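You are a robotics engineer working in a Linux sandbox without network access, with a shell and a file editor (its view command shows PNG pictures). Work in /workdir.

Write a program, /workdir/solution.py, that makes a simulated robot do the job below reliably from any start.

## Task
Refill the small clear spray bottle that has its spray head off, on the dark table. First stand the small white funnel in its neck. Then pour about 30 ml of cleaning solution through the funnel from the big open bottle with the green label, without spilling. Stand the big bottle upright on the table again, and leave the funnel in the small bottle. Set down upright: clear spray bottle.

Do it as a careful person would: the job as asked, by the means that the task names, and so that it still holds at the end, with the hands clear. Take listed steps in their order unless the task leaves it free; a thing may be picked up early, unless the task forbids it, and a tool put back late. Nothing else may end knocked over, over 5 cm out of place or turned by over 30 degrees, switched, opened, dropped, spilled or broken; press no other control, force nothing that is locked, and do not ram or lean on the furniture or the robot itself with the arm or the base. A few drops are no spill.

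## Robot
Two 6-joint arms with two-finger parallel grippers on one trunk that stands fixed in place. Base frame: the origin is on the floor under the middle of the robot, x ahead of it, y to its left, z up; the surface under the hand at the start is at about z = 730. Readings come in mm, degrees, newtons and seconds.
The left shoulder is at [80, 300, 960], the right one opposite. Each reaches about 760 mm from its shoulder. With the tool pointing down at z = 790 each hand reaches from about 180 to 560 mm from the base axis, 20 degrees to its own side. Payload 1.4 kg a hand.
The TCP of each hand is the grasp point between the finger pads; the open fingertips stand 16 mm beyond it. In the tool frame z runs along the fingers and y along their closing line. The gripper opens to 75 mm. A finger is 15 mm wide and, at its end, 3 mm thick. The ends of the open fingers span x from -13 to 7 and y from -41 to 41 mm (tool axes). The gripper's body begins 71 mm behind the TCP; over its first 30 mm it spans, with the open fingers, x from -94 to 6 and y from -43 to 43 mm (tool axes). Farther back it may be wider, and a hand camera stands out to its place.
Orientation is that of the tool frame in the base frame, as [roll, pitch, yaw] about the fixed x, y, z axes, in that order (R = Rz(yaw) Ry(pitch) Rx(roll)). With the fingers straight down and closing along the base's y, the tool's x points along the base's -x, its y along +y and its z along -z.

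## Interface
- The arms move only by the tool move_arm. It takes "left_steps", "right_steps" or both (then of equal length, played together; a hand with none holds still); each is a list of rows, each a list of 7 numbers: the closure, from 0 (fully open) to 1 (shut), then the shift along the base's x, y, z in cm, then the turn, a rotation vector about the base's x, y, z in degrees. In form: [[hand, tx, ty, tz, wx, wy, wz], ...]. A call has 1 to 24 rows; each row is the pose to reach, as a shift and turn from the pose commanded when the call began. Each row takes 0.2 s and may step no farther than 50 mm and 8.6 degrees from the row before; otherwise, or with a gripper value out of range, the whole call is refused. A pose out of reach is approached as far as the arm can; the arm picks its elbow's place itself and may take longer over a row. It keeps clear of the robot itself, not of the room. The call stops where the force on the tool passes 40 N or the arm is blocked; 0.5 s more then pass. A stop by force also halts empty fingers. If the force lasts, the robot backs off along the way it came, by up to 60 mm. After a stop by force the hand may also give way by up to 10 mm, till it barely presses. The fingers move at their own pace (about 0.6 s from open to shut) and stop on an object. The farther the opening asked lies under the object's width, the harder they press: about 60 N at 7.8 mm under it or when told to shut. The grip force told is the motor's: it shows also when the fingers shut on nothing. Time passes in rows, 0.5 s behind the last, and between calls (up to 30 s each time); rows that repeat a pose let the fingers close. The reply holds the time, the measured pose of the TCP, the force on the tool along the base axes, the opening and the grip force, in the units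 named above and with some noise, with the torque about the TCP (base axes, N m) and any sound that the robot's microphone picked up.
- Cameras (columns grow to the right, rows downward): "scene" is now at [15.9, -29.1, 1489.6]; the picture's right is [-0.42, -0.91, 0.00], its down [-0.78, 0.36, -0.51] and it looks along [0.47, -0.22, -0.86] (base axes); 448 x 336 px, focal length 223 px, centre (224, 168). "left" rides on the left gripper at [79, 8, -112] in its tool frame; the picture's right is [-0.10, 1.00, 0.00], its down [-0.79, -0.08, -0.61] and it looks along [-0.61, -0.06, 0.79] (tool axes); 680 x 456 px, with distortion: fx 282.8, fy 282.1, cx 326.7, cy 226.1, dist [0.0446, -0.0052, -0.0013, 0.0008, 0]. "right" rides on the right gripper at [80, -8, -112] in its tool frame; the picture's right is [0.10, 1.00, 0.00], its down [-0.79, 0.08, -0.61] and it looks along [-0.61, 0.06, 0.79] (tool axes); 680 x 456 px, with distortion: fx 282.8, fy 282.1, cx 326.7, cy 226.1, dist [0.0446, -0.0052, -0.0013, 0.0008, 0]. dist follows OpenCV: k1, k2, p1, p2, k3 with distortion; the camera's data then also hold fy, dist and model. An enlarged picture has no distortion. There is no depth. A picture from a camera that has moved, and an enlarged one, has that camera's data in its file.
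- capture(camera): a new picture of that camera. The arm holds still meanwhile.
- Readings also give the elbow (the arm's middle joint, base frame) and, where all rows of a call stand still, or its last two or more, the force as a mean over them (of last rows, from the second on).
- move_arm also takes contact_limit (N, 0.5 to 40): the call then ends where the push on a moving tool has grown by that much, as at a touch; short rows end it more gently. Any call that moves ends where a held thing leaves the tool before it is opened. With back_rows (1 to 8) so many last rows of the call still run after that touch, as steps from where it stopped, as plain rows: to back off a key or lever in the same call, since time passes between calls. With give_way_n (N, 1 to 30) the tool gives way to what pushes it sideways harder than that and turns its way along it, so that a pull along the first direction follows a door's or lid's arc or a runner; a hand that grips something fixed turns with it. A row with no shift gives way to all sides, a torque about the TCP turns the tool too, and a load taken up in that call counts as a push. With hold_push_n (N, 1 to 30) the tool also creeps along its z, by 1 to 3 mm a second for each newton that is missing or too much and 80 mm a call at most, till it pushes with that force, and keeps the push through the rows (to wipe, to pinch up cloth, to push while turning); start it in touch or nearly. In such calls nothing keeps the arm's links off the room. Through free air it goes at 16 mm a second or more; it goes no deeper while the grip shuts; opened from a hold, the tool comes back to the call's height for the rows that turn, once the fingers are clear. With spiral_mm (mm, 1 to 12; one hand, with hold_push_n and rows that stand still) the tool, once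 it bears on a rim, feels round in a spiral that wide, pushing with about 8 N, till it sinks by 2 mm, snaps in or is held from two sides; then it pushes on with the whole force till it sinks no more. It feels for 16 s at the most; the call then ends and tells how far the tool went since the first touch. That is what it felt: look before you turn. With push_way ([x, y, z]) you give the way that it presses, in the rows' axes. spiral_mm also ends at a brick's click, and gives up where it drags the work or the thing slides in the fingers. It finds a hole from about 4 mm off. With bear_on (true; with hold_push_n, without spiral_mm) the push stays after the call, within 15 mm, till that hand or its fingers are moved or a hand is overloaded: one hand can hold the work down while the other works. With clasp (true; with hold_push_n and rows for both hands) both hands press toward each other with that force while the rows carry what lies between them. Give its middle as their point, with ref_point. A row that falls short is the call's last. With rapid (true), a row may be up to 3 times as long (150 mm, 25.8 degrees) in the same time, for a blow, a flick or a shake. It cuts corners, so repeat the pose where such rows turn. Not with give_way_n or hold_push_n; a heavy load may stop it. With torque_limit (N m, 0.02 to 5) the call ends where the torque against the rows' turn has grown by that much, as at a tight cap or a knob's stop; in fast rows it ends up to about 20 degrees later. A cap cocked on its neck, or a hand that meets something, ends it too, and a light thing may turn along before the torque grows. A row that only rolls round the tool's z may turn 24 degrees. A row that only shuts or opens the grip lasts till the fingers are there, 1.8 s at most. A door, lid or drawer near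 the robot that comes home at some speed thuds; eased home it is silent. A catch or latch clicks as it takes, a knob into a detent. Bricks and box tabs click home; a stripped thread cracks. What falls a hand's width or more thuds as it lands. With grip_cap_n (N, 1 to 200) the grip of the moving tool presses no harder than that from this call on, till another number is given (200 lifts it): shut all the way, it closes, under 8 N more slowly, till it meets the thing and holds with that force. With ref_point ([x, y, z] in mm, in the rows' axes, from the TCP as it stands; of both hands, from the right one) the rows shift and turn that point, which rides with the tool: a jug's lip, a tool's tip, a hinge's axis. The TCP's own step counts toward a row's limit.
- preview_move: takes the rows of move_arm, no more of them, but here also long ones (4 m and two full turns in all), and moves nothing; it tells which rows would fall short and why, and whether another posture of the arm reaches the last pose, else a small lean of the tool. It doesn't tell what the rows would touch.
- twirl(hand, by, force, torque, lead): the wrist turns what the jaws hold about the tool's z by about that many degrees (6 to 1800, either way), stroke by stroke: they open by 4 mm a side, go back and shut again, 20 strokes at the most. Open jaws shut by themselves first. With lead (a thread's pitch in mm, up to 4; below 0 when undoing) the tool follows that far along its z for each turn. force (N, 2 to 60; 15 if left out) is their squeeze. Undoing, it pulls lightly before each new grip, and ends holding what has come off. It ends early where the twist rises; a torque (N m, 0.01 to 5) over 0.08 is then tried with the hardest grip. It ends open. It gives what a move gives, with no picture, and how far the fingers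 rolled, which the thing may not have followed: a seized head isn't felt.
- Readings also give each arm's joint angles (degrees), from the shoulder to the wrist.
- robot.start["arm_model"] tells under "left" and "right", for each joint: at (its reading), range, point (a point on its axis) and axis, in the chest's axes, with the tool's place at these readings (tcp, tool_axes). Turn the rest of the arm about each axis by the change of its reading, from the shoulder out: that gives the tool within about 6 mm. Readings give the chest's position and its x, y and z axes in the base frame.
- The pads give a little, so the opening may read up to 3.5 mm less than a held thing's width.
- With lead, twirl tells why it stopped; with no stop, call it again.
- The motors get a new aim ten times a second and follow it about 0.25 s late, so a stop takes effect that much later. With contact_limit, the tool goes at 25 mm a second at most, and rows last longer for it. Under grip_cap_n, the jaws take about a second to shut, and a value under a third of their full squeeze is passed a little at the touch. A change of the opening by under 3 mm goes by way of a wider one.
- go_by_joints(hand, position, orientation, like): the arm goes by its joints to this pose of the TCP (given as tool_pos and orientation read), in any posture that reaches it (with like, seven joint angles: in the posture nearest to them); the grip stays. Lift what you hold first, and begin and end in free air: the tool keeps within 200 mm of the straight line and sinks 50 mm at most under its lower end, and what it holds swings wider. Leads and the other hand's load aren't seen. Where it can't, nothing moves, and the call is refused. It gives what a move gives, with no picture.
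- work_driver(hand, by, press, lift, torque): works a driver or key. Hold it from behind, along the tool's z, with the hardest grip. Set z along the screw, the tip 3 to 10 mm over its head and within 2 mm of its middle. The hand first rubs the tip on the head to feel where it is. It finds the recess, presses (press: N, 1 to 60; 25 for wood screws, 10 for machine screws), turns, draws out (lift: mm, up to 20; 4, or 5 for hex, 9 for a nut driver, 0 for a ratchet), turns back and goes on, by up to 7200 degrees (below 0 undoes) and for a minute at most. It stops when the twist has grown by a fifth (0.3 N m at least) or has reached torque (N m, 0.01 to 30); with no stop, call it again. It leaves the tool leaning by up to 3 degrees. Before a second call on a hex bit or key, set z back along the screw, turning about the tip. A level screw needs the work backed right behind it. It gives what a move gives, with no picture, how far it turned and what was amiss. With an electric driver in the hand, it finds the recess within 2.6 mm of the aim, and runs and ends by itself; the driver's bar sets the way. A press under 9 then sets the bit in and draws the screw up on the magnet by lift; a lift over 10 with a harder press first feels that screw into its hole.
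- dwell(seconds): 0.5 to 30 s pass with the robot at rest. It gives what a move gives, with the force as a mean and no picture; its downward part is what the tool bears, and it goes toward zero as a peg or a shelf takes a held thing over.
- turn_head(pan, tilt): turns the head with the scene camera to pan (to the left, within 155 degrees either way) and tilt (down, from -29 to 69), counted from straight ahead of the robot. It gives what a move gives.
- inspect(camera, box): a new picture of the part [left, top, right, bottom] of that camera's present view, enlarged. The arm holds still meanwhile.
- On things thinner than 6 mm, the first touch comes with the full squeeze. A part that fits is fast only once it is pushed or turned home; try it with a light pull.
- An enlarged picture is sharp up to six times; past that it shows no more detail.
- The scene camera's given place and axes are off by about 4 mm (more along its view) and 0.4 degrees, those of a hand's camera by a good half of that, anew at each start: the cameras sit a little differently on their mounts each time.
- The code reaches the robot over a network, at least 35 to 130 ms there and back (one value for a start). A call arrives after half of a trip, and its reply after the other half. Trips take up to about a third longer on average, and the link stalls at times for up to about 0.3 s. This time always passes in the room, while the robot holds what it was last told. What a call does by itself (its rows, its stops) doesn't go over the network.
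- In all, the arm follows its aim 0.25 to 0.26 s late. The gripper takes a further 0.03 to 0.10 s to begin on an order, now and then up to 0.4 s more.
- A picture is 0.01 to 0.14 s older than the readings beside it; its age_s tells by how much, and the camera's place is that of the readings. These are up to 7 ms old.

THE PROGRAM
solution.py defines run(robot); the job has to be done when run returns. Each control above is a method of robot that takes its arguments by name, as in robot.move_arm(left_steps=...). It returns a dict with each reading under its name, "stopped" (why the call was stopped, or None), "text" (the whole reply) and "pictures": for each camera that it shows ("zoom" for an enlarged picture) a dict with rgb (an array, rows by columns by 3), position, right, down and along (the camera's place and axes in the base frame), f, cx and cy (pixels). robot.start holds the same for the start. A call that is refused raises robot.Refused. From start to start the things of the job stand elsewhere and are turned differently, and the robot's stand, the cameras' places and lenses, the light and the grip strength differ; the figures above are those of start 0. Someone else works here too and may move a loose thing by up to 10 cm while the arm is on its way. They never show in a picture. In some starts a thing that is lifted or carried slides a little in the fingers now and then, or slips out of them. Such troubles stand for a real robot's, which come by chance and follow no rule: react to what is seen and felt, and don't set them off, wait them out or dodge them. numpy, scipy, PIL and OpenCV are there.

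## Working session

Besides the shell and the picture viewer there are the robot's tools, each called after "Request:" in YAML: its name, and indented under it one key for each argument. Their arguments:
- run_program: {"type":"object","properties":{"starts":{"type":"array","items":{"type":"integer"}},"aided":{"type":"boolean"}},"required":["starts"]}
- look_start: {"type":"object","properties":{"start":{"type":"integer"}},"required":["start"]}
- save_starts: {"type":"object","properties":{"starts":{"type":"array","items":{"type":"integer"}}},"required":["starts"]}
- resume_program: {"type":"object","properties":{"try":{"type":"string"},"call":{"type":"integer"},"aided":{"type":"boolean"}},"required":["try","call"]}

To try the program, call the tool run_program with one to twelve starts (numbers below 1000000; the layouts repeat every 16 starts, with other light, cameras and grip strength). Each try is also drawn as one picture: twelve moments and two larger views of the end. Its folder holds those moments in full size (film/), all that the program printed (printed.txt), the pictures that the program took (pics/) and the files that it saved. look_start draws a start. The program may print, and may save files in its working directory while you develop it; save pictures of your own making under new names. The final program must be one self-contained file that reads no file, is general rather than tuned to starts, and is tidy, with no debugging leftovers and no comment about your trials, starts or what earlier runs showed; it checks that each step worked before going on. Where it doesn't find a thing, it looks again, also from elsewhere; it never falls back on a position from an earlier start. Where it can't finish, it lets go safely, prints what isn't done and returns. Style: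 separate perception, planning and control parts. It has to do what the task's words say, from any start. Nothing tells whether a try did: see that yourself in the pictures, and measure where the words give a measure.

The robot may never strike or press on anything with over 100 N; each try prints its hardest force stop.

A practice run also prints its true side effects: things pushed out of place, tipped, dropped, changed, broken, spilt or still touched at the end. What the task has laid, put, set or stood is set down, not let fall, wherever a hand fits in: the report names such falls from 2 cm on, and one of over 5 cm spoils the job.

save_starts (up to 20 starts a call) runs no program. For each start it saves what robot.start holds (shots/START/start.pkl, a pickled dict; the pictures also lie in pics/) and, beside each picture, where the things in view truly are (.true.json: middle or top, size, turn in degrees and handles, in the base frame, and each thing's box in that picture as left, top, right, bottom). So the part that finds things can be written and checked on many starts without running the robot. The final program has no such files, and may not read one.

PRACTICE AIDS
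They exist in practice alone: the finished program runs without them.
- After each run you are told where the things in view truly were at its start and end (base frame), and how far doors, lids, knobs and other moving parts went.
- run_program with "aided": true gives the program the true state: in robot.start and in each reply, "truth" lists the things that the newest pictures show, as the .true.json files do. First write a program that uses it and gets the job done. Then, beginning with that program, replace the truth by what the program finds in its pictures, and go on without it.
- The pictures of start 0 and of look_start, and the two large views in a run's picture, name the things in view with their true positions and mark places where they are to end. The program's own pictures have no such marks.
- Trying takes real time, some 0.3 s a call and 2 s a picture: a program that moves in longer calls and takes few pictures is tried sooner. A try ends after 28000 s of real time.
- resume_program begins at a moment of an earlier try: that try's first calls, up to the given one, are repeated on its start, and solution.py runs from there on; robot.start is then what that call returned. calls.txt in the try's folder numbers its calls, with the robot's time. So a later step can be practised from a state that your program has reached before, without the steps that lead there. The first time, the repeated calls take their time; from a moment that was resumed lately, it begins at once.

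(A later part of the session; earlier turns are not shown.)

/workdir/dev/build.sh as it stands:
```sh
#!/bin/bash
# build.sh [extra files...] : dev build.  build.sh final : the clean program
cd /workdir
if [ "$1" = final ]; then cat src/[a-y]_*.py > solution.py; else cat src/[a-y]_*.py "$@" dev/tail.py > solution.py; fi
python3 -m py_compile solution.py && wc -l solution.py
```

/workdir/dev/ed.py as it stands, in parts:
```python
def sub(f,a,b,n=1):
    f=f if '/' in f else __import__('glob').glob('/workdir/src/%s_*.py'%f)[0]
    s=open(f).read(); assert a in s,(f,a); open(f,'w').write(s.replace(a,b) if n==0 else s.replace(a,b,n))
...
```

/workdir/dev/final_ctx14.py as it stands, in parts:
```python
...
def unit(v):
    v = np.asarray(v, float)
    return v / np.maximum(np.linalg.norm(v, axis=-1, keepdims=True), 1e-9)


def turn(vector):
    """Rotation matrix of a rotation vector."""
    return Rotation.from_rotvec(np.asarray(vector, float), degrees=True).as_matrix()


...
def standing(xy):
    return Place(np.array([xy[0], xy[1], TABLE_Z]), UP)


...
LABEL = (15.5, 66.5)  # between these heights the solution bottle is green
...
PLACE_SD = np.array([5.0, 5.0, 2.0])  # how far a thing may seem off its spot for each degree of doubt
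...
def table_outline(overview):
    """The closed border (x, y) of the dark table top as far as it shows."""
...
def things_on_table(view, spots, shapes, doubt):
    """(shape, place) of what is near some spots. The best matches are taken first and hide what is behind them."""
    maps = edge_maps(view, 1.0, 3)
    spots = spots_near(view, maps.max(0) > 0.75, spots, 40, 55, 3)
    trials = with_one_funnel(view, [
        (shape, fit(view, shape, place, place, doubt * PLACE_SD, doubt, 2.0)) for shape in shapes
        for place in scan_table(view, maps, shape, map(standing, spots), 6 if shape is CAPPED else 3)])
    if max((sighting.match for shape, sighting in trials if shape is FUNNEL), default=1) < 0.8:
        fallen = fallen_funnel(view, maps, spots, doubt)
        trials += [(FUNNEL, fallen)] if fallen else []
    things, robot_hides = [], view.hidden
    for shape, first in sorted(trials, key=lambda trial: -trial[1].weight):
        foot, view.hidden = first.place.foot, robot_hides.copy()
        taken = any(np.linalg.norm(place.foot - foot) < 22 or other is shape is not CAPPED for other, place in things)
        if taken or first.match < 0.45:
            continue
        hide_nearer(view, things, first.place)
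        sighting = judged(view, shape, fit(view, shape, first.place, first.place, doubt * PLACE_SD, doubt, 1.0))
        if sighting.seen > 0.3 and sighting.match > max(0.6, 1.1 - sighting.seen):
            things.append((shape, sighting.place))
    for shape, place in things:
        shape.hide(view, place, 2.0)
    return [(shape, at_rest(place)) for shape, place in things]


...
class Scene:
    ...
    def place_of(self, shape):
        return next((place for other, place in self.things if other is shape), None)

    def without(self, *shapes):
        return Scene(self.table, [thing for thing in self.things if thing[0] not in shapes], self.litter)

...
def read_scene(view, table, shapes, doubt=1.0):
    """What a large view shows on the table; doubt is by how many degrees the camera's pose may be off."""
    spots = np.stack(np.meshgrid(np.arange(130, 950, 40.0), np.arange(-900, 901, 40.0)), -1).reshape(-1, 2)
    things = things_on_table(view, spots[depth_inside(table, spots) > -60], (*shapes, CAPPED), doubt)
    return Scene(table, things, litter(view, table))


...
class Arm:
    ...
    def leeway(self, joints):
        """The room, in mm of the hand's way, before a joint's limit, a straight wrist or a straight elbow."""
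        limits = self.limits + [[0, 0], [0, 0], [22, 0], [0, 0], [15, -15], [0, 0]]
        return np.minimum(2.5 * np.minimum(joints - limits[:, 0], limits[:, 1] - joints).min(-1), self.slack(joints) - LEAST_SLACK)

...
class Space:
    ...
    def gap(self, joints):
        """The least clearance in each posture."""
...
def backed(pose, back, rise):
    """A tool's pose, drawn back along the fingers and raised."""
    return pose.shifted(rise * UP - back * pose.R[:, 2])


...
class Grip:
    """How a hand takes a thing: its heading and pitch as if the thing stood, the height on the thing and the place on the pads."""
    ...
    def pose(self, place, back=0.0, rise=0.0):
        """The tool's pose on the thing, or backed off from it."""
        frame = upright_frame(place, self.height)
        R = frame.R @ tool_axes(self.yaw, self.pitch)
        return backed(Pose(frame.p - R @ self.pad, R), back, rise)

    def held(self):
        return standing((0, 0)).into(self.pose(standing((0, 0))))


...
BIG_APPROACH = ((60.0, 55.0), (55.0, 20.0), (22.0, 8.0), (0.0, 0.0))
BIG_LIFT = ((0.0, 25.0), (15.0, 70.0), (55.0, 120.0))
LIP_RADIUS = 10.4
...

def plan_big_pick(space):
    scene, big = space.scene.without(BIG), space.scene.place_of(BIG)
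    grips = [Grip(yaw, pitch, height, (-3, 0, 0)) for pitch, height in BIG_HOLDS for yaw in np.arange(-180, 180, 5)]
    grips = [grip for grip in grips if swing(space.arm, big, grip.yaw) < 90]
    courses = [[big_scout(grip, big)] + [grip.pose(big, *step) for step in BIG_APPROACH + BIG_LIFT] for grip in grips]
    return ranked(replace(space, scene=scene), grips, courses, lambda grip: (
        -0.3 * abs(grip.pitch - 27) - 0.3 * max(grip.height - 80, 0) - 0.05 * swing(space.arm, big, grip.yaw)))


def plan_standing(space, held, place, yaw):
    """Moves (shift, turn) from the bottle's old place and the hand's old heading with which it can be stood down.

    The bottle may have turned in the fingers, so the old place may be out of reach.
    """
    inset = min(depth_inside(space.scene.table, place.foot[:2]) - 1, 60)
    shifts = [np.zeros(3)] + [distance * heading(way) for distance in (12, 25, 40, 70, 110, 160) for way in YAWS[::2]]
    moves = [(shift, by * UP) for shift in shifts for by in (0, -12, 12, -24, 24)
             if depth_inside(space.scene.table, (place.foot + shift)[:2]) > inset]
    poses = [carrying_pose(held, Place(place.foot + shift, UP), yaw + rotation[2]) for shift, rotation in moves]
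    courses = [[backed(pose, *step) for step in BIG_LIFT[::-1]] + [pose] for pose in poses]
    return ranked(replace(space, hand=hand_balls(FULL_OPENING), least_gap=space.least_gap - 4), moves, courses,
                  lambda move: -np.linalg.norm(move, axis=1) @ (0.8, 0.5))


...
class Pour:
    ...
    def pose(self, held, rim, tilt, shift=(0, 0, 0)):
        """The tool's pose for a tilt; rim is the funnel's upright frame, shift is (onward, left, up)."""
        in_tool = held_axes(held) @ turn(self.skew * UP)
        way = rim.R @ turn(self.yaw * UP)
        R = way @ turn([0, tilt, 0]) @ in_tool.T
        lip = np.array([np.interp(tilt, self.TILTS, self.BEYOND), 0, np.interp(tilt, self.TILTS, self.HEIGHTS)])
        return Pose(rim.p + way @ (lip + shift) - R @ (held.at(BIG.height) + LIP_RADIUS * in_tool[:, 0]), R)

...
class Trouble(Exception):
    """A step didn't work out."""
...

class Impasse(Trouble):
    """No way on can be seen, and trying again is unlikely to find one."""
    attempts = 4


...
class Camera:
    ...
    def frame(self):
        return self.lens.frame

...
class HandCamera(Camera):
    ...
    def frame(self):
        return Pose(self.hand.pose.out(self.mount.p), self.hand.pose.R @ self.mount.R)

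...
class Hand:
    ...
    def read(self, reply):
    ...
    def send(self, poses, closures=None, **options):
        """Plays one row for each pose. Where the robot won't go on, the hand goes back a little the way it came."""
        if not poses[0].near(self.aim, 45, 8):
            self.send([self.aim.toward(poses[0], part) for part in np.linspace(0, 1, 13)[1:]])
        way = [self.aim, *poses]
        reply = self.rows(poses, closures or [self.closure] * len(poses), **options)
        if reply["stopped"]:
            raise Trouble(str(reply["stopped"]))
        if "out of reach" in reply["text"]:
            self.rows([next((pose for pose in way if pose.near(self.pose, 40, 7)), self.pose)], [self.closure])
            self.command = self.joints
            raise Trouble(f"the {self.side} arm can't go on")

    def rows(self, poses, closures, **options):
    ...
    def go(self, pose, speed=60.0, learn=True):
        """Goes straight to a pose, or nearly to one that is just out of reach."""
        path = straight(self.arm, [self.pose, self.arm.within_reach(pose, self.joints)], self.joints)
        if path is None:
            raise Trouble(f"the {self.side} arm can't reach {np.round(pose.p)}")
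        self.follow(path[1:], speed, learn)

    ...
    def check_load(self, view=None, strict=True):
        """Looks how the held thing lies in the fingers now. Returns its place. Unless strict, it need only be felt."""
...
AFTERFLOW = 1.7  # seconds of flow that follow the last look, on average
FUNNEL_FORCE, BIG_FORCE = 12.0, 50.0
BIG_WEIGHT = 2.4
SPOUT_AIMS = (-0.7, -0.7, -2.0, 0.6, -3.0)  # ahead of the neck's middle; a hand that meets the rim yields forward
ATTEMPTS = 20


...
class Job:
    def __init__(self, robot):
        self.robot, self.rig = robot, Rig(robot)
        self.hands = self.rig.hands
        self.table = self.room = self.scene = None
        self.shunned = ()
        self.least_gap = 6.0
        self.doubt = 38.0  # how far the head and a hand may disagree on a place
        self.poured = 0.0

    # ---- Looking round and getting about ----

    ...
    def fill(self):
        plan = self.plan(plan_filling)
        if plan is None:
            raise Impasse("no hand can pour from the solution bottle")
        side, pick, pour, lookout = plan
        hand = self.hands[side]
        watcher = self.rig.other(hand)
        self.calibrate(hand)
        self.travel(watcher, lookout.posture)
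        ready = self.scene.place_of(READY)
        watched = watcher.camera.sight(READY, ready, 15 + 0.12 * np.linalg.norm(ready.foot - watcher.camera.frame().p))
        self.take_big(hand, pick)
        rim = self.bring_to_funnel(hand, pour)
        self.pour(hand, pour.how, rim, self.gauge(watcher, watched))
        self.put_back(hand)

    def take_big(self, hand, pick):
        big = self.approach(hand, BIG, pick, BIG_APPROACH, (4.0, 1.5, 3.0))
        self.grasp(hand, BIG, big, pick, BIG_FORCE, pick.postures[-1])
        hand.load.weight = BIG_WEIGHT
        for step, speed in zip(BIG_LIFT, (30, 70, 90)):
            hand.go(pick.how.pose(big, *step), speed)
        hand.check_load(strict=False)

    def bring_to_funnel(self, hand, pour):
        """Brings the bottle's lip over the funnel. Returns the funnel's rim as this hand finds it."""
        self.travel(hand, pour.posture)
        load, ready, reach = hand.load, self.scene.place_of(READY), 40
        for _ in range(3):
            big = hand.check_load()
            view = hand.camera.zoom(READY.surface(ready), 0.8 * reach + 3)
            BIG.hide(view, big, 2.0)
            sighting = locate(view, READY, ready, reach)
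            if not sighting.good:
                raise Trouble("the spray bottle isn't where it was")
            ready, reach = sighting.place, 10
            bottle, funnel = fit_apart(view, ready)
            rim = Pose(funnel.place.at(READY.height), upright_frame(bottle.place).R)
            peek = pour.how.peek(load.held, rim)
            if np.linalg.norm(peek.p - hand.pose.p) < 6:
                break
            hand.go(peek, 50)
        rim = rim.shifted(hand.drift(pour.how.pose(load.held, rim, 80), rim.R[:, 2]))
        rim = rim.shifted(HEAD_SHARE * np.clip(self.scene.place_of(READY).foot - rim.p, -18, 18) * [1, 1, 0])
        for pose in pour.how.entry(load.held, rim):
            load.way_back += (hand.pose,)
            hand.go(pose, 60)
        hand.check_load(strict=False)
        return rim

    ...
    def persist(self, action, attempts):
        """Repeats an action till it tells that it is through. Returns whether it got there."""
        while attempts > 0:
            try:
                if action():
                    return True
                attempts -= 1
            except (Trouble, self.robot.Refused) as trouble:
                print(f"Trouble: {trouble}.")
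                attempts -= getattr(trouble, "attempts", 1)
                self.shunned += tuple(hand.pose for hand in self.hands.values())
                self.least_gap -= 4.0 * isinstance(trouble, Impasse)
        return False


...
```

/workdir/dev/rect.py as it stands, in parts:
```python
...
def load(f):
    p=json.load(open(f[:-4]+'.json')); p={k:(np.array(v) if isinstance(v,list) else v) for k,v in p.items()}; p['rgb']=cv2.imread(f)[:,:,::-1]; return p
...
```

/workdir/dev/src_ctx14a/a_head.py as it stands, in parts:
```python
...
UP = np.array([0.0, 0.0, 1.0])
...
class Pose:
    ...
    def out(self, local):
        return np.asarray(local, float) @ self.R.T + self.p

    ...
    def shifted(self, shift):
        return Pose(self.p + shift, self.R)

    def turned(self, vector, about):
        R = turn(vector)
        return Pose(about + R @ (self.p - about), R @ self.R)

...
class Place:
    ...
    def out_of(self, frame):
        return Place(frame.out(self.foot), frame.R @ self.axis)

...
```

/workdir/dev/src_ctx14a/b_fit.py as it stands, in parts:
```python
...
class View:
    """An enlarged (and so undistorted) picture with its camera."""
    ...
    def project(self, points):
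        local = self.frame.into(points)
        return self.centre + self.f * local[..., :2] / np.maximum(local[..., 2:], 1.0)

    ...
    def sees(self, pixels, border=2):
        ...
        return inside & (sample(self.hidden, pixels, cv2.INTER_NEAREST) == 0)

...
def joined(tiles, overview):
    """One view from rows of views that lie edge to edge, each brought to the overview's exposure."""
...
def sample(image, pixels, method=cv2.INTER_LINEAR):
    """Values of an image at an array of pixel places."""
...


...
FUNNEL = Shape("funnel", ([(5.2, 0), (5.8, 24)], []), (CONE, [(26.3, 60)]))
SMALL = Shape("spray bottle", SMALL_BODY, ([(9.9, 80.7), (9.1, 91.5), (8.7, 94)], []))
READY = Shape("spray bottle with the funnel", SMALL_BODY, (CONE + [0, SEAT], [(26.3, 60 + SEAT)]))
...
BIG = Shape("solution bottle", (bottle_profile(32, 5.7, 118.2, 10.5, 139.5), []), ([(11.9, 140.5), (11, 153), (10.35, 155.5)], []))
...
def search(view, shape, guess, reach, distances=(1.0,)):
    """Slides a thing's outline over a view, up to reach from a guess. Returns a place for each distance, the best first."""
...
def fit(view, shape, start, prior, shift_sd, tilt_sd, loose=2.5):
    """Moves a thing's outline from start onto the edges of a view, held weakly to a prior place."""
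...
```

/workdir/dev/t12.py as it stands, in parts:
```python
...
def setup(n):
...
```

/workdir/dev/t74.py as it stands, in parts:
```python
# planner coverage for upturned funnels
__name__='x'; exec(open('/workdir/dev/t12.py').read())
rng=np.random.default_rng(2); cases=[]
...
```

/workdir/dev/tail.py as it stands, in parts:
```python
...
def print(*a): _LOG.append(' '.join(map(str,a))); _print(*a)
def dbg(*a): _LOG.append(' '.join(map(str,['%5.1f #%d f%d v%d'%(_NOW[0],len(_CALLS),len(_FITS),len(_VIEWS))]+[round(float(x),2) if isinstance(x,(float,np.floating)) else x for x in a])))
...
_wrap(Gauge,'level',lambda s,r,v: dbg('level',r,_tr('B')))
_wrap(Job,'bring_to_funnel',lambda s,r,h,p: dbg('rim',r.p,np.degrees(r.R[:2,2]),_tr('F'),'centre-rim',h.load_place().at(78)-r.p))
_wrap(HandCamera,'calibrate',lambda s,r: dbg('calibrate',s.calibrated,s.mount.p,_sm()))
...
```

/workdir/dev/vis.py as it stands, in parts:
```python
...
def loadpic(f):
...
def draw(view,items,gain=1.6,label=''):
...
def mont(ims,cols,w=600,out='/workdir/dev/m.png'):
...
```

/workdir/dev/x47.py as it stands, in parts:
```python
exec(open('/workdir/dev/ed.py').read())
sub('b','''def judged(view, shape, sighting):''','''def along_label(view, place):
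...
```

```bash
cd /workdir; grep -n "def label_slide" -B1 -A26 src/b_fit.py; grep -n "class Sighting" -A24 src/b_fit.py; grep -n "^def joined" -A22 src/*.py; cat > dev/t81.py <<'E'
exec(open('/workdir/dev/vis.py').read())
d='/workdir/runs/051_start215/pics/'
fs=sorted(glob.glob(d+'3*_zoom.png')); groups=[]
for f in fs:
    p=loadpic(f)
    if p['f']<300: groups.append([p])
    else: groups[-1].append(p)
table=table_outline(View(groups[0][0])); ims=[]
for g in groups:
    tiles=[View(p) for p in g[1:]]; rows={}
    for t in tiles: rows.setdefault(round(t.centre[1]),[]).append(t)
    v=joined(list(rows.values()),View(g[0]))
    sc=read_scene(v,table,(FUNNEL,SMALL,READY,BIG))
    for s,p in sc.things:
        v.hidden[:]=0; r=fit(v,s,p,p,PLACE_SD,1,1.0); print(s.name,p.foot,'%.2f %.2f'%(r.seen,r.match))
    print(); ims.append(draw(v,[(s,p,(0,0,255)) for s,p in sc.things]))
mont(ims[-1:],1,1400)
E
python3 dev/t81.py
```

```text
294-
295:def label_slide(view, place):
296-    """How far along its axis the solution bottle's green label shows from where a place has it."""
297-    heights = np.arange(LABEL[0] - 30, LABEL[1] + 30, 0.5)
298-    near = unit(np.cross(np.cross(place.axis, view.frame.p - place.foot), place.axis))
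299-    spokes = turn(np.arange(-66, 67, 2)[:, None] * place.axis) @ near
300-    pixels = view.project(place.foot + BIG.radius * spokes + heights[:, None, None] * place.axis)
301-    tint, seen = view.tones(0.8)[..., 1], view.sees(pixels)
302-    green = seen & (sample(tint, pixels) > np.percentile(tint[::8, ::8], 40) + 0.16)
303-    columns = green.mean(0) > 0.08
304-    if columns.sum() < 3:
305-        return 0.0
306-    votes = np.minimum(green[:, columns].sum(1), 2) - 0.7 * (seen[:, columns].mean(1) > 0.7)
307-    slides = np.arange(-30, 30.1, 0.5)
308-    return slides[np.argmax(np.convolve(votes, np.ones(int(2 * np.ptp(LABEL))), "valid") - 0.04 * np.abs(slides))]
309-
310-
311-def fit_held(view, shape, guess, shift_sd, tilt_sd, loose):
312-    """A sighting of a thing in the fingers. There the solution bottle's ends hardly show, but its label does."""
313-    if shape is not BIG:
314-        return fit(view, shape, guess, guess, shift_sd, tilt_sd, loose)
315-    for _ in range(2):
316-        sighting = fit(view, BIG_SIDES, guess, guess, shift_sd, tilt_sd, loose)
317-        slide = label_slide(view, sighting.place)
318-        guess = Place(sighting.place.at(slide), sighting.place.axis)
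319-        if abs(slide) < 3:
320-            break
321-    return replace(sighting, place=guess)
252:class Sighting:
253-    """A fitted place, the share of the outline in sight and the share of that found as edges."""
254-    place: Place
255-    seen: float
256-    match: float
257-
258-    @property
259-    def good(self):
260-        return self.seen > 0.25 and self.match > 0.5
261-
262-    def will_do(self, shape):
263-        """Good enough for a thing whose place is nearly known; the solution bottle's clear top hardly shows."""
264-        return self.seen > 0.25 and self.match > (0.38 if shape is BIG else 0.5)
265-
266-    @property
267-    def weight(self):
268-        """The match, marked down where much is hidden."""
269-        return self.match * min(self.seen + 0.3, 1)
270-
271-
272-def locate(view, shape, guess, reach, lean=4.0):
273-    """Finds a thing that lies within reach of a guess and leans from it by about so much at most."""
274-    count = int(reach / np.linalg.norm(guess.at(shape.height / 2) - view.frame.p) / 0.035)
275-    first, *others = search(view, shape, guess, reach, 1 + 0.03 * np.arange(-count, count + 1))
276-    sightings = []
src/b_fit.py:65:def joined(tiles, overview):
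src/b_fit.py-66-    """One view from rows of views that lie edge to edge, each brought to the overview's exposure."""
src/b_fit.py-67-    def exposed(tile):
src/b_fit.py-68-        low, high = np.round(overview.project(tile.frame.p + tile.ray([(0, 0), tile.size]) * 1000)).astype(int).clip(0)
src/b_fit.py-69-        return tile.rgb * np.median(overview.rgb[low[1]:high[1], low[0]:high[0]] + 1, (0, 1)) / np.median(tile.rgb + 1, (0, 1))
src/b_fit.py-70-
src/b_fit.py-71-    view = tiles[0][0]
src/b_fit.py-72-    view.rgb = np.vstack([np.hstack([exposed(tile) for tile in row]) for row in tiles]).astype(np.float32)
src/b_fit.py-73-    view.size, view.hidden = view.rgb.shape[1::-1], np.zeros(view.rgb.shape[:2], np.uint8)
src/b_fit.py-74-    return view
src/b_fit.py-75-
src/b_fit.py-76-
src/b_fit.py-77-def sample(image, pixels, method=cv2.INTER_LINEAR):
src/b_fit.py-78-    """Values of an image at an array of pixel places."""
src/b_fit.py-79-    flat = np.asarray(pixels, np.float32).reshape(-1, 2)
src/b_fit.py-80-    padded = np.pad(flat, ((0, 1024 - len(flat) % 1024), (0, 0))).reshape(-1, 1024, 2)
src/b_fit.py-81-    values = cv2.remap(image, padded, None, method, borderMode=cv2.BORDER_REPLICATE)
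src/b_fit.py-82-    return values.reshape(-1, *image.shape[2:])[:len(flat)].reshape(np.shape(pixels)[:-1] + image.shape[2:])
src/b_fit.py-83-
src/b_fit.py-84-
src/b_fit.py-85-def circle(centre, axis, radius, count):
src/b_fit.py-86-    first, second = across(axis)
src/b_fit.py-87-    angles = np.linspace(0, 2 * np.pi, count, endpoint=False)[:, None]
spray bottle with the funnel [403.89 -58.52 730.  ] 1.00 0.70

spray bottle with the funnel [638.07 622.81 730.  ] 0.51 0.81

solution bottle [785.18 778.15 730.  ] 0.54 0.86
spray bottle with the funnel [401.5  -55.53 730.  ] 1.00 0.70
```

View /workdir/dev/m.png

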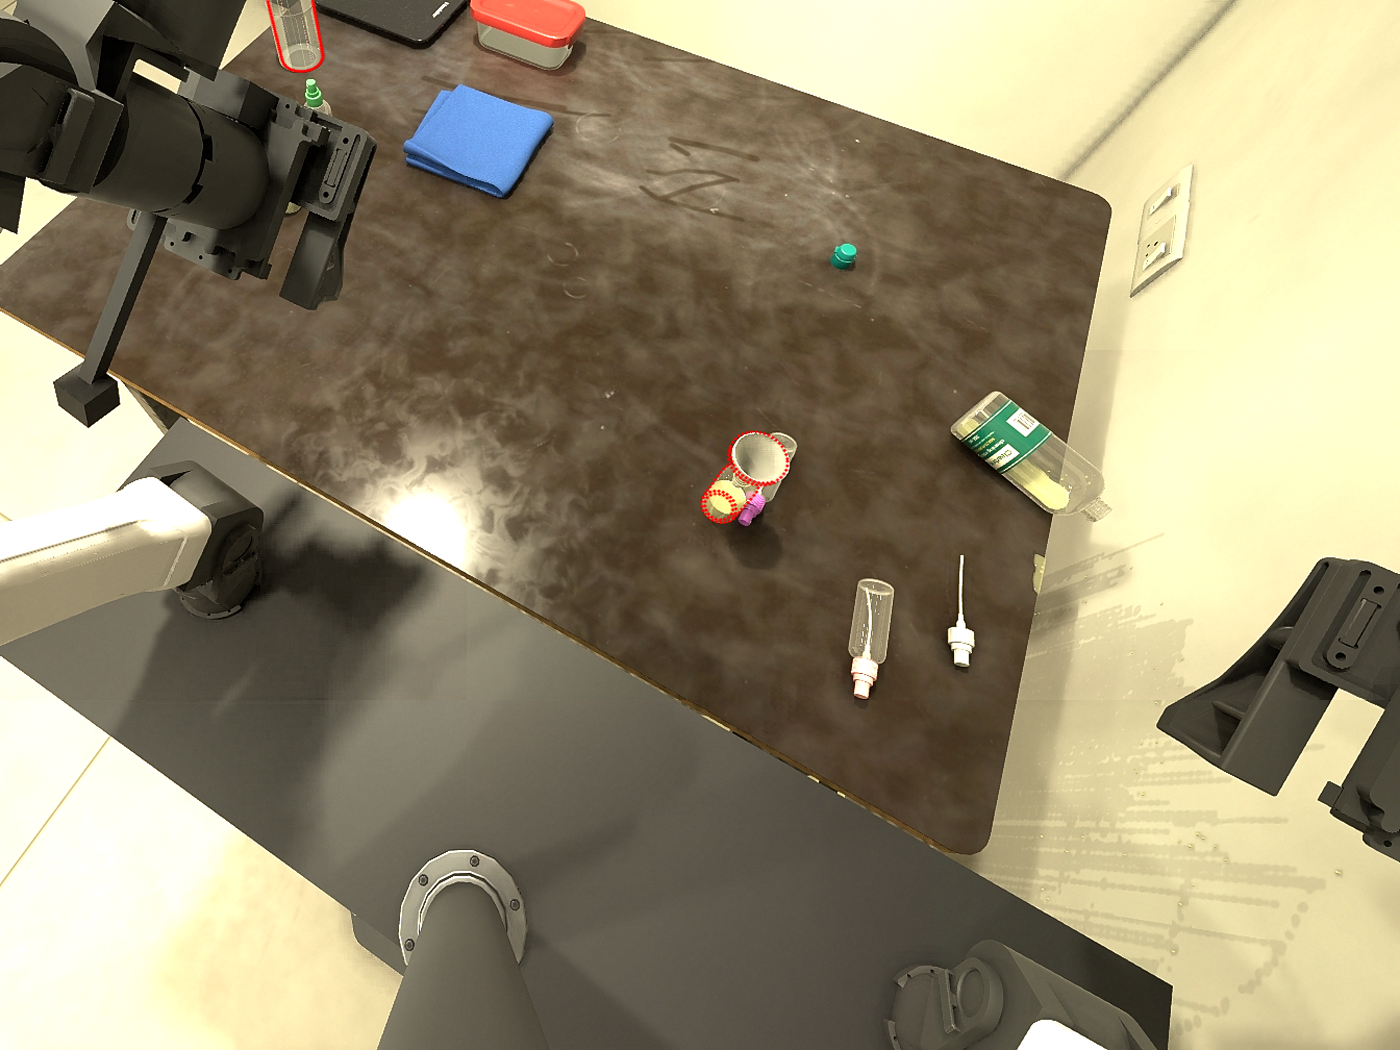

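```bash
cd /workdir; grep -n "def tones" -A12 src/b_fit.py; cat > dev/t82.py <<'E'
exec(open('/workdir/dev/vis.py').read())
def colour(view, place):
    near = unit(np.cross(np.cross(place.axis, view.frame.p - place.foot), place.axis))
    spokes = turn(np.arange(-60, 61, 6)[:, None] * place.axis) @ near
    pixels = view.project(place.foot + BIG.radius * spokes + np.arange(5, 90, 3)[:, None, None] * place.axis)
    logs = np.log(sample(view.rgb, pixels[view.sees(pixels)]) + 8)
    ref = np.median(np.log(view.rgb[::8, ::8] + 8).reshape(-1,3) @ np.array([[-1,1,0],[0,1,-1]]).T, 0)
    c = logs @ np.array([[-1,1,0],[0,1,-1]]).T - ref
    return 'G/R %5.2f %5.2f  G/B %5.2f %5.2f  sum %5.2f %5.2f'%(*np.percentile(c[:,0],[50,80]),*np.percentile(c[:,1],[50,80]),*np.percentile(c.sum(1),[50,70]))
import re
def pano(d):
    groups=[]
    for f in sorted(glob.glob(d+'/pics/*_zoom.json')):
        j=json.load(open(f))
        if j['position'][2]<1400: continue
        if j['f']<400 and abs(j['cx']-j.get('width',448)/2)<60: groups.append([f])
        elif groups: groups[-1].append(f)
    for g in groups:
        g=[loadpic(f[:-5]+'.png') for f in g]; rows={}
        for t in map(View,g[1:]): rows.setdefault(round(t.centre[1]),[]).append(t)
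        if rows: yield joined(list(rows.values()),View(g[0]))
if __name__=='__main__':
  for d in sorted(glob.glob('/workdir/runs/04[49]_*')+glob.glob('/workdir/runs/050_*')):
    T=open(d+'/log.txt').read(); m=re.search(r"'solution bottle', \[([-\d.]+), ([-\d.]+)\]",T)
    v=next(pano(d)); print(d[-12:],colour(v,standing([float(x) for x in m.groups()])))
  v=list(pano('/workdir/runs/051_start215'))[-1]; print('false',colour(v,standing((785,778))))
E
python3 dev/t82.py
```

```text
57:    def tones(self, blur):
58-        """Log brightness and the green-to-red tint, in which the table is lowest."""
59-        if blur not in self._tones:
60-            logs = np.log(cv2.GaussianBlur(self.rgb, (0, 0), blur) + 12)
61-            self._tones[blur] = np.dstack([logs @ np.float32([0.25, 0.65, 0.1]), logs[..., 1] - logs[..., 0]])
62-        return self._tones[blur]
63-
64-
65-def joined(tiles, overview):
66-    """One view from rows of views that lie edge to edge, each brought to the overview's exposure."""
67-    def exposed(tile):
68-        low, high = np.round(overview.project(tile.frame.p + tile.ray([(0, 0), tile.size]) * 1000)).astype(int).clip(0)
69-        return tile.rgb * np.median(overview.rgb[low[1]:high[1], low[0]:high[0]] + 1, (0, 1)) / np.median(tile.rgb + 1, (0, 1))
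044_start173 G/R  0.13  0.96  G/B  0.13  0.18  sum  0.29  0.84
044_start178 G/R  0.16  0.97  G/B  0.16  0.20  sum  0.30  0.99
044_start179 G/R  0.00  0.04  G/B  0.18  0.21  sum  0.19  0.22
044_start180 G/R  0.04  0.89  G/B  0.14  0.18  sum  0.19  0.68
044_start183 G/R  0.04  0.79  G/B  0.14  0.19  sum  0.18  0.71
044_start184 G/R  0.01  0.03  G/B  0.16  0.18  sum  0.17  0.19
044_start185 G/R  0.03  0.58  G/B  0.14  0.17  sum  0.20  0.35
044_start186 G/R  0.11  0.91  G/B  0.12  0.19  sum  0.22  0.66
044_start187 G/R  0.02  0.07  G/B  0.10  0.17  sum  0.14  0.20
044_start188 G/R -0.00  0.43  G/B  0.12  0.17  sum  0.14  0.37
044_start190 G/R  0.09  0.82  G/B  0.14  0.20  sum  0.20  0.86
044_start191 G/R  0.06  0.07  G/B  0.15  0.17  sum  0.22  0.23
049_start194 G/R  0.07  0.77  G/B  0.15  0.18  sum  0.21  0.60
049_start195 G/R -0.00  0.05  G/B  0.14  0.17  sum  0.15  0.17
049_start197 G/R  0.06  0.07  G/B  0.15  0.17  sum  0.21  0.22
049_start198 G/R  0.07  0.65  G/B  0.14  0.20  sum  0.21  0.58
049_start200 G/R  0.04  0.05  G/B  0.18  0.20  sum  0.22  0.24
049_start201 G/R  0.04  0.67  G/B  0.14  0.18  sum  0.22  0.35
049_start202 G/R  0.09  0.56  G/B  0.13  0.19  sum  0.24  0.50
049_start203 G/R  0.04  0.10  G/B  0.10  0.16  sum  0.16  0.20
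049_start204 G/R  0.05  0.47  G/B  0.13  0.18  sum  0.20  0.44
049_start205 G/R  0.08  0.94  G/B  0.14  0.18  sum  0.21  0.69
049_start206 G/R  0.09  0.95  G/B  0.15  0.21  sum  0.20  0.91
049_start207 G/R  0.05  0.07  G/B  0.16  0.18  sum  0.21  0.22
050_start124 G/R  0.05  0.50  G/B  0.13  0.18  sum  0.21  0.48
050_start129 G/R  0.03  0.84  G/B  0.15  0.19  sum  0.20  0.42
050_start132 G/R  0.10  0.70  G/B  0.12  0.17  sum  0.23  0.53
050_start143 G/R  0.08  0.10  G/B  0.14  0.16  sum  0.22  0.24
050_start144 G/R  0.02  0.55  G/B  0.12  0.16  sum  0.15  0.21
050_start146 G/R  0.06  0.78  G/B  0.14  0.19  sum  0.21  0.72
050_start173 G/R  0.15  0.98  G/B  0.13  0.18  sum  0.27  0.80
050_start183 G/R  0.03  0.80  G/B  0.14  0.19  sum  0.17  0.69
050_start190 G/R  0.10  0.82  G/B  0.15  0.20  sum  0.21  0.80
/050_start81 G/R  0.03  0.72  G/B  0.12  0.17  sum  0.18  0.39
/050_start85 G/R  0.06  0.07  G/B  0.17  0.19  sum  0.22  0.24
/050_start95 G/R  0.01  0.02  G/B  0.16  0.18  sum  0.16  0.18
false G/R  0.01  0.02  G/B -0.03 -0.01  sum -0.02 -0.01
```

```bash
cd /workdir; cat dev/ed.py; (python3 dev/t12.py > /tmp/before.txt 2>&1 &) ; sleep 3; python3 - <<'E'
exec(open('/workdir/dev/ed.py').read())
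sub('e','BIG_LIFT = ((0.0, 25.0), (15.0, 70.0), (55.0, 120.0))','BIG_LIFT = ((0.0, 25.0), (0.0, 70.0), (0.0, 130.0))  # straight up, till the foot is above the other bottles')
E
python3 dev/t12.py > /tmp/after.txt 2>&1; sleep 5; paste -d'\n' /tmp/before.txt /tmp/after.txt | sed 's/^\([0-9]*\) .*| /\1 /'
```

```text
def sub(f,a,b,n=1):
    f=f if '/' in f else __import__('glob').glob('/workdir/src/%s_*.py'%f)[0]
    s=open(f).read(); assert a in s,(f,a); open(f,'w').write(s.replace(a,b) if n==0 else s.replace(a,b,n))
def cut(f,a,b,new):
    f=f if '/' in f else __import__('glob').glob('/workdir/src/%s_*.py'%f)[0]
    s=open(f).read(); i=s.index(a); j=s.index(b,i) if b else len(s); open(f,'w').write(s[:i]+new+s[j:])
0 right 24(y-15 p33 h74) 24(y-60 k-15) L28 az75 el20 d420 1s 5s
0 right 24(y-15 p33 h74) 24(y-60 k-15) L28 az75 el20 d420 1s 5s
1 right 20(y25 p25 h100) 26(y-90 k-15) L23 az135 el28 d420 1s 3s
1 right 20(y25 p25 h100) 26(y-90 k-15) L23 az135 el28 d420 1s 3s
2 right 12(y0 p17 h108) 25(y0 k-15) L29 az75 el20 d420 1s 2s
2 right 6(y0 p18 h88) 28(y-75 k-28) L29 az75 el20 d420 1s 2s
3 left 21(y5 p25 h78) 27(y15 k28) L22 az-120 el36 d420 1s 3s
3 left 21(y5 p25 h78) 27(y15 k28) L22 az-120 el36 d420 1s 3s
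4 right 11(y5 p17 h108) 25(y-45 k-15) L23 az90 el20 d420 1s 2s
4 right 5(y0 p18 h88) 28(y-45 k-28) L23 az90 el20 d420 1s 2s
5 right 19(y-45 p25 h78) 24(y-30 k-28) L2 az120 el20 d420 1s 3s
5 right 19(y-45 p25 h78) 24(y-30 k-28) L2 az120 el20 d420 1s 3s
6 right 20(y10 p33 h100) 18(y90 k15) L27 az90 el28 d420 1s 3s
6 right 20(y10 p33 h100) 18(y90 k15) L27 az90 el28 d420 1s 3s
7 right 25(y25 p33 h74) 24(y-15 k-15) L31 az90 el20 d420 1s 3s
7 right 25(y25 p33 h74) 24(y-15 k-15) L31 az90 el20 d420 1s 3s
8 right 26(y10 p33 h74) 24(y-30 k-15) L29 az75 el20 d420 1s 3s
8 right 26(y10 p33 h74) 24(y-30 k-15) L29 az75 el20 d420 1s 3s
9 right 21(y5 p25 h78) 27(y-30 k-28) L28 az90 el20 d420 4s 3s
9 right 21(y5 p25 h78) 27(y-30 k-28) L28 az90 el20 d420 4s 4s
10 right 18(y20 p25 h78) 27(y-45 k-28) L23 az90 el20 d420 1s 3s
10 right 18(y20 p25 h78) 27(y-45 k-28) L23 az90 el20 d420 1s 3s
11 right 2(y-20 p25 h100) 11(y90 k45) L31 az135 el20 d420 0s 2s
11 right -5(y-20 p17 h108) 14(y-45 k-37) L28 az105 el20 d420 0s 2s
12 left 21(y0 p25 h78) 27(y30 k28) L31 az-120 el20 d420 1s 3s
12 left 21(y0 p25 h78) 27(y30 k28) L31 az-120 el20 d420 1s 4s
14 right 20(y-20 p25 h78) 27(y-45 k-28) L26 az90 el20 d420 1s 3s
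14 right 11(y-20 p25 h78) 27(y-45 k-28) L26 az90 el20 d420 1s 3s
15 right 20(y-20 p25 h78) 27(y-90 k-28) L11 az120 el20 d520 1s 3s
15 right 20(y0 p25 h100) 26(y-105 k-15) L23 az105 el20 d420 1s 3s
```

```bash
cd /workdir; grep -n "class Pose" -A42 src/a_head.py | grep -v '^\d*-$' | head -60; python3 - <<'E'
exec(open('/workdir/dev/ed.py').read())
sub('e','''BIG_LIFT = ((0.0, 25.0), (0.0, 70.0), (0.0, 130.0))  # straight up, till the foot is above the other bottles''',
'''BIG_LIFT = ((25.0, 0.0), (70.0, 0.0), (130.0, 12.0))  # rise and lean''')
sub('e','''def plan_big_pick(space):''','''def lifting(pose, foot):
    """Poses that raise the bottle's foot straight up past its neighbours. It leans toward the hand to stay within reach."""
    return [pose.turned(-lean * pose.R[:, 1], foot).shifted(rise * UP) for rise, lean in BIG_LIFT]


def plan_big_pick(space):''')
sub('e','''[grip.pose(big, *step) for step in BIG_APPROACH + BIG_LIFT] for grip in grips]''','''[grip.pose(big, *step) for step in BIG_APPROACH] + lifting(grip.pose(big), big.foot)
               for grip in grips]''')
sub('e','''    courses = [[backed(pose, *step) for step in BIG_LIFT[::-1]] + [pose] for pose in poses]''','''    courses = [lifting(pose, pose.out(held.foot))[::-1] + [pose] for pose in poses]''')
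sub('g','''        for step, speed in zip(BIG_LIFT, (30, 70, 90)):
            hand.go(pick.how.pose(big, *step), speed)''','''        for pose, speed in zip(lifting(pick.how.pose(big), big.foot), (30, 70, 90)):
            hand.go(pose, speed)''')
E
python3 - <<'E'
exec(open('/workdir/dev/vis.py').read())
g=Grip(0,25,78,(-3,0,0)); b=standing((700,0)); p=g.pose(b); h=g.held()
for q in lifting(p,b.foot): x=h.out_of(q); print(q.p,x.foot,x.axis)
E
python3 dev/t12.py 0 1 2 3 4 5 6 7 > /tmp/a1.txt 2>&1 & python3 dev/t12.py 8 9 10 11 12 14 15 > /tmp/a2.txt 2>&1; wait; cat /tmp/a1.txt /tmp/a2.txt > /tmp/after.txt; paste -d'\n' /tmp/before.txt /tmp/after.txt | sed 's/^\([0-9]*\) .*| /\1 /'
```

```text
58:class Pose:
59-    """A rigid frame: its origin and its axes (columns)."""
60-    p: np.ndarray
61-    R: np.ndarray
62-
63-    def out(self, local):
64-        return np.asarray(local, float) @ self.R.T + self.p
65-
66-    def into(self, point):
67-        return (np.asarray(point, float) - self.p) @ self.R
68-
69-    def shifted(self, shift):
70-        return Pose(self.p + shift, self.R)
71-
72-    def turned(self, vector, about):
73-        R = turn(vector)
74-        return Pose(about + R @ (self.p - about), R @ self.R)
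75-
76-    def near(self, other, distance, angle):
77-        return np.linalg.norm(self.p - other.p) < distance and np.linalg.norm(turn_vector(self.R @ other.R.T)) < angle
78-
79-    def toward(self, other, part):
80-        return Pose(self.p + part * (other.p - self.p), turn(part * turn_vector(other.R @ self.R.T)) @ self.R)
81-
82-
83-@dataclass
84-class Place:
85-    """Where a round thing is: the middle of its foot and the way of its axis."""
86-    foot: np.ndarray
87-    axis: np.ndarray
88-
89-    def at(self, height):
90-        return self.foot + height * self.axis
91-
92-    @property
93-    def upright(self):
94-        return self.axis[2] > 0.9
95-
96-    @property
97-    def upturned(self):
98-        return self.axis[2] < -0.7
99-
100-    def out_of(self, frame):
[698.73   0.   830.28] [700.   0. 755.] [-0.  0.  1.]
[698.73   0.   875.28] [700.   0. 800.] [-0.  0.  1.]
[683.11   0.   933.37] [700.   0. 860.] [-0.21  0.    0.98]
0 right 24(y-15 p33 h74) 24(y-60 k-15) L28 az75 el20 d420 1s 5s
0 right 24(y-15 p33 h74) 24(y-60 k-15) L28 az75 el20 d420 1s 5s
1 right 20(y25 p25 h100) 26(y-90 k-15) L23 az135 el28 d420 1s 3s
1 right 20(y25 p25 h100) 26(y-90 k-15) L23 az135 el28 d420 1s 4s
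2 right 12(y0 p17 h108) 25(y0 k-15) L29 az75 el20 d420 1s 2s
2 right 9(y0 p18 h88) 28(y-75 k-28) L29 az75 el20 d420 1s 2s
3 left 21(y5 p25 h78) 27(y15 k28) L22 az-120 el36 d420 1s 3s
3 left 21(y5 p25 h78) 27(y15 k28) L22 az-120 el36 d420 1s 3s
4 right 11(y5 p17 h108) 25(y-45 k-15) L23 az90 el20 d420 1s 2s
4 right 9(y0 p18 h88) 28(y-45 k-28) L23 az90 el20 d420 1s 2s
5 right 19(y-45 p25 h78) 24(y-30 k-28) L2 az120 el20 d420 1s 3s
5 right 19(y-45 p25 h78) 24(y-30 k-28) L2 az120 el20 d420 1s 3s
6 right 20(y10 p33 h100) 18(y90 k15) L27 az90 el28 d420 1s 3s
6 right 20(y10 p33 h100) 18(y90 k15) L27 az90 el28 d420 1s 4s
7 right 25(y25 p33 h74) 24(y-15 k-15) L31 az90 el20 d420 1s 3s
7 right 25(y25 p33 h74) 24(y-15 k-15) L31 az90 el20 d420 1s 3s
8 right 26(y10 p33 h74) 24(y-30 k-15) L29 az75 el20 d420 1s 3s
8 right 26(y10 p33 h74) 24(y-30 k-15) L29 az75 el20 d420 1s 3s
9 right 21(y5 p25 h78) 27(y-30 k-28) L28 az90 el20 d420 4s 3s
9 right 21(y5 p25 h78) 27(y-30 k-28) L28 az90 el20 d420 4s 3s
10 right 18(y20 p25 h78) 27(y-45 k-28) L23 az90 el20 d420 1s 3s
10 right 18(y20 p25 h78) 27(y-45 k-28) L23 az90 el20 d420 1s 3s
11 right 2(y-20 p25 h100) 11(y90 k45) L31 az135 el20 d420 0s 2s
11 right 0(y25 p25 h110) 9(y-60 k-45) L24 az165 el28 d520 0s 2s
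12 left 21(y0 p25 h78) 27(y30 k28) L31 az-120 el20 d420 1s 3s
12 left 21(y0 p25 h78) 27(y30 k28) L31 az-120 el20 d420 1s 3s
14 right 20(y-20 p25 h78) 27(y-45 k-28) L26 az90 el20 d420 1s 3s
14 right 20(y-20 p25 h78) 27(y-45 k-28) L26 az90 el20 d420 1s 3s
15 right 20(y-20 p25 h78) 27(y-90 k-28) L11 az120 el20 d520 1s 3s
15 right 20(y-20 p25 h78) 27(y-90 k-28) L11 az120 el20 d520 1s 3sgrep: warning: stray \ before d
```

```bash
cd /workdir; for L in "(70.0, 3.0), (130.0, 12.0)" "(70.0, 5.0), (130.0, 14.0)" "(60.0, 0.0), (130.0, 15.0)"; do sed -i "s/^BIG_LIFT = ((25.0, 0.0), .*))  #/BIG_LIFT = ((25.0, 0.0), $L)  #/" src/e_plan.py; grep ^BIG_LIFT src/e_plan.py; python3 dev/t12.py 2 4 > /tmp/a1.txt & python3 dev/t12.py 11 1 > /tmp/a2.txt; wait; cat /tmp/a1.txt /tmp/a2.txt | sed 's/^\([0-9]*\) .*| /\1 /'; done; cat > dev/t83.py <<'E'
import sys; a=sys.argv; sys.argv=a[:1]; __name__='x'
exec(open('/workdir/dev/t12.py').read())
for n in (2,4,11):
    sc,sp,park=setup(n); s=sp['right']; big=sc.place_of(BIG); print(n,big.foot)
    for c in plan_big_pick(s)[:3]: print('  ',g(c),'leeway',s.arm.leeway(c.postures).round(),'gap',replace(s,scene=sc.without(BIG)).gap(c.postures).round())
E
python3 dev/t83.py
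```

```text
BIG_LIFT = ((25.0, 0.0), (70.0, 3.0), (130.0, 12.0))  # rise and lean
2 right 12(y0 p17 h108) 25(y0 k-15) L29 az75 el20 d420 1s 2s
4 right 11(y5 p17 h108) 25(y-45 k-15) L23 az90 el20 d420 1s 2s
11 right 2(y-20 p25 h100) 11(y90 k45) L31 az135 el20 d420 0s 3s
1 right 20(y25 p25 h100) 26(y-90 k-15) L23 az135 el28 d420 1s 3s
BIG_LIFT = ((25.0, 0.0), (70.0, 5.0), (130.0, 14.0))  # rise and lean
2 right 12(y0 p17 h108) 25(y0 k-15) L29 az75 el20 d420 1s 2s
4 right 11(y5 p17 h108) 25(y-45 k-15) L23 az90 el20 d420 1s 2s
11 right 2(y-20 p25 h100) 11(y90 k45) L31 az135 el20 d420 0s 2s
1 right 20(y25 p25 h100) 26(y-90 k-15) L23 az135 el28 d420 1s 3s
BIG_LIFT = ((25.0, 0.0), (60.0, 0.0), (130.0, 15.0))  # rise and lean
2 right 9(y0 p18 h88) 28(y-75 k-28) L29 az75 el20 d420 1s 2s
4 right 9(y0 p18 h88) 28(y-45 k-28) L23 az90 el20 d420 1s 2s
11 right 1(y25 p25 h110) 9(y-60 k-45) L24 az165 el28 d520 0s 2s
1 right 20(y25 p25 h100) 26(y-90 k-15) L23 az135 el28 d420 1s 3s
2 [ 783.03 -277.57  730.  ]
   10(y0 p17 h108) leeway [65. 77. 75. 45. 23. 23. 21. 69.] gap [101. 100.  68.  46.  32.  57.  77.  97.]
   9(y5 p17 h108) leeway [65. 76. 75. 44. 23. 23. 21. 69.] gap [85. 91. 68. 46. 32. 57. 77. 93.]
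   9(y0 p18 h88) leeway [65. 76. 74. 42. 21. 22. 21. 65.] gap [101.  88.  51.  29.  14.  39.  74.  93.]
4 [ 783.59 -276.02  730.  ]
   9(y0 p18 h88) leeway [65. 76. 73. 42. 20. 21. 20. 64.] gap [66. 21. 15. 25. 14. 38. 42. 43.]
   9(y5 p18 h88) leeway [64. 75. 73. 41. 20. 21. 20. 64.] gap [68. 38. 32. 29. 14. 39. 51. 53.]
   9(y10 p18 h88) leeway [61. 73. 70. 40. 18. 19. 18. 62.] gap [72. 55. 49. 29. 14. 39. 61. 64.]
11 [ 756.59 -228.31  730.  ]
   1(y25 p25 h110) leeway [65. 57. 60. 36. 19. 17. 13. 64.] gap [52. 65. 28. 18. 11. 24. 31. 56.]
   -0(y20 p25 h100) leeway [75. 66. 68. 42. 24. 23. 19. 70.] gap [50. 55. 21. 12.  7. 11. 16. 40.]
   -3(y20 p25 h110) leeway [75. 64. 67. 41. 24. 22. 17. 70.] gap [50. 65. 30. 21.  7. 13. 21. 48.]
```

```bash
cd /workdir; sed -i "s/^BIG_LIFT = ((25.0, 0.0), .*))  #/BIG_LIFT = ((25.0, 0.0), (70.0, 3.0), (130.0, 12.0))  #/" src/e_plan.py; python3 - <<'E'
exec(open('/workdir/dev/ed.py').read())
sub('b','''def label_slide(view, place):
    """How far along its axis the solution bottle's green label shows from where a place has it."""
    heights = np.arange(LABEL[0] - 30, LABEL[1] + 30, 0.5)
    near = unit(np.cross(np.cross(place.axis, view.frame.p - place.foot), place.axis))
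    spokes = turn(np.arange(-66, 67, 2)[:, None] * place.axis) @ near
    pixels = view.project(place.foot + BIG.radius * spokes + heights[:, None, None] * place.axis)
''','''def near_side(view, place, heights):
    """Pixels on the solution bottle's near side, a row for each height."""
    near = unit(np.cross(np.cross(place.axis, view.frame.p - place.foot), place.axis))
    spokes = turn(np.arange(-66, 67, 2)[:, None] * place.axis) @ near
    return view.project(place.foot + BIG.radius * spokes + heights[:, None, None] * place.axis)


def coloured(view, place):
    """Whether the solution bottle's green label or yellow liquid shows at a place, unlike in an empty glass."""
    def tint(rgb):
        return np.log(rgb + 8) @ [-1, 2, -1]

    pixels = near_side(view, place, np.arange(5, 90, 3))
    return np.sum(tint(sample(view.rgb, pixels)[view.sees(pixels)]) > np.median(tint(view.rgb[::8, ::8])) + 0.08) > 150


def label_slide(view, place):
    """How far along its axis the solution bottle's green label shows from where a place has it."""
    pixels = near_side(view, place, np.arange(LABEL[0] - 30, LABEL[1] + 30, 0.5))
''')
sub('c','''        if taken or first.match < 0.45:''','''        if taken or first.match < 0.45 or (shape is BIG and not coloured(view, first.place)):''')
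sub('f','''class Impasse(Trouble):''','''class Slip(Trouble):
    """A held thing has slid in the fingers or left them, which is no fault of the place where it happened."""


class Impasse(Trouble):''')
sub('f','''            raise Trouble(str(reply["stopped"]))''','''            raise (Slip if "left the tool" in str(reply["stopped"]) else Trouble)(str(reply["stopped"]))''')
sub('g','''        self.poured = 0.0

''','''        self.regrips = 0
        self.poured = 0.0

''')
sub('g','''        rim = self.bring_to_funnel(hand, pour)
''','''        rim = self.bring_to_funnel(hand, pick, pour)
''')
sub('g','''            hand.go(pose, speed)
        hand.check_load(strict=False)

    def bring_to_funnel(self, hand, pour):''','''            hand.go(pose, speed)
        self.check_grip(hand, pick, strict=False)

    def check_grip(self, hand, pick, strict):
        """The held bottle's place. One that has slid till it hangs near its shoulder has to be taken afresh."""
        big = hand.check_load(strict=strict)
        if self.regrips < REGRIPS and (hand.pose.p - big.foot) @ big.axis > max(pick.how.height + 12, 92):
            self.regrips += 1
            raise Slip("the solution bottle has slid in the fingers")
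        return big

    def bring_to_funnel(self, hand, pick, pour):''')
sub('g','''            big = hand.check_load()
            view''','''            big = self.check_grip(hand, pick, strict=True)
            view''')
sub('g','''            hand.go(pose, 60)
        hand.check_load(strict=False)
        return rim''','''            hand.go(pose, 60)
        self.check_grip(hand, pick, strict=False)
        return rim''')
sub('g','''ATTEMPTS = 20
''','''ATTEMPTS, REGRIPS = 20, 3
''')
sub('g','''                self.shunned += tuple(hand.pose for hand in self.hands.values())
''','''                self.shunned += () if isinstance(trouble, Slip) else tuple(hand.pose for hand in self.hands.values())
''')
sub('g','FUNNEL_FORCE, BIG_FORCE = 12.0, 50.0','FUNNEL_FORCE, BIG_FORCE = 12.0, 60.0')
sub('/workdir/dev/tail.py',"lambda s,r,h,p: dbg('rim'","lambda s,r,h,k,p: dbg('rim'")
E
cat > dev/t84.py <<'E'
__name__='x'
exec(open('/workdir/dev/t82.py').read())
def count(view, place):
    tint=lambda rgb: np.log(rgb + 8) @ [-1, 2, -1]
    pixels = near_side(view, place, np.arange(5, 90, 3))
    return int(np.sum(tint(sample(view.rgb, pixels)[view.sees(pixels)]) > np.median(tint(view.rgb[::8, ::8])) + 0.08))
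o=[]
for d in sorted(glob.glob('/workdir/runs/0[34]*')+glob.glob('/workdir/runs/050_*')):
    if not os.path.exists(d+'/log.txt'): continue
    T=open(d+'/log.txt').read(); m=re.search(r"'solution bottle', \[([-\d.]+), ([-\d.]+)\]",T)
    v=next(pano(d),None)
    if m and v: o.append((count(v,standing([float(x) for x in m.groups()])),d[-12:]))
print(len(o),sorted(o)[:12])
v=list(pano('/workdir/runs/051_start215'))[-1]; print('false',count(v,standing((785,778))))
E
python3 dev/t84.py
```

```text
41 [(1383, '049_start203'), (1447, '044_start187'), (1503, '044_start188'), (1587, '/050_start81'), (1625, '050_start124'), (1640, '049_start204'), (1662, '050_start132'), (1663, '050_start183'), (1674, '044_start183'), (1679, '044_start180'), (1688, '043_start183'), (1694, '050_start144')]
false 1
```

```bash
cd /workdir; python3 - <<'E'
exec(open('/workdir/dev/ed.py').read())
sub('b','''    return np.sum(tint(sample(view.rgb, pixels)[view.sees(pixels)]) > np.median(tint(view.rgb[::8, ::8])) + 0.08) > 150''',
'''    return np.mean(view.sees(pixels) & (tint(sample(view.rgb, pixels)) > np.median(tint(view.rgb[::8, ::8])) + 0.08)) > 0.08''')
E
cat > dev/x73.py <<'E'
# dev: a pretended slide at the lift, at the peek and at the entry, one after the other; no pour
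_N=[0,0]
_cg=Job.check_grip
def _check(self,hand,pick,strict):
    big=_cg(self,hand,pick,strict); dbg('grip height',(hand.pose.p-big.foot)@big.axis,'of',pick.how.height)
    kind=1 if strict else 2 if hand.load.way_back else 0
    if kind==_N[0]:
        _N[0]+=1; raise Slip('pretended slide %d'%kind)
    return big
Job.check_grip=_check
def _nopour(self,*a): self.poured=30
Job.pour=_nopour
E
dev/build.sh dev/x73.py
```

```text
2235 solution.py
```

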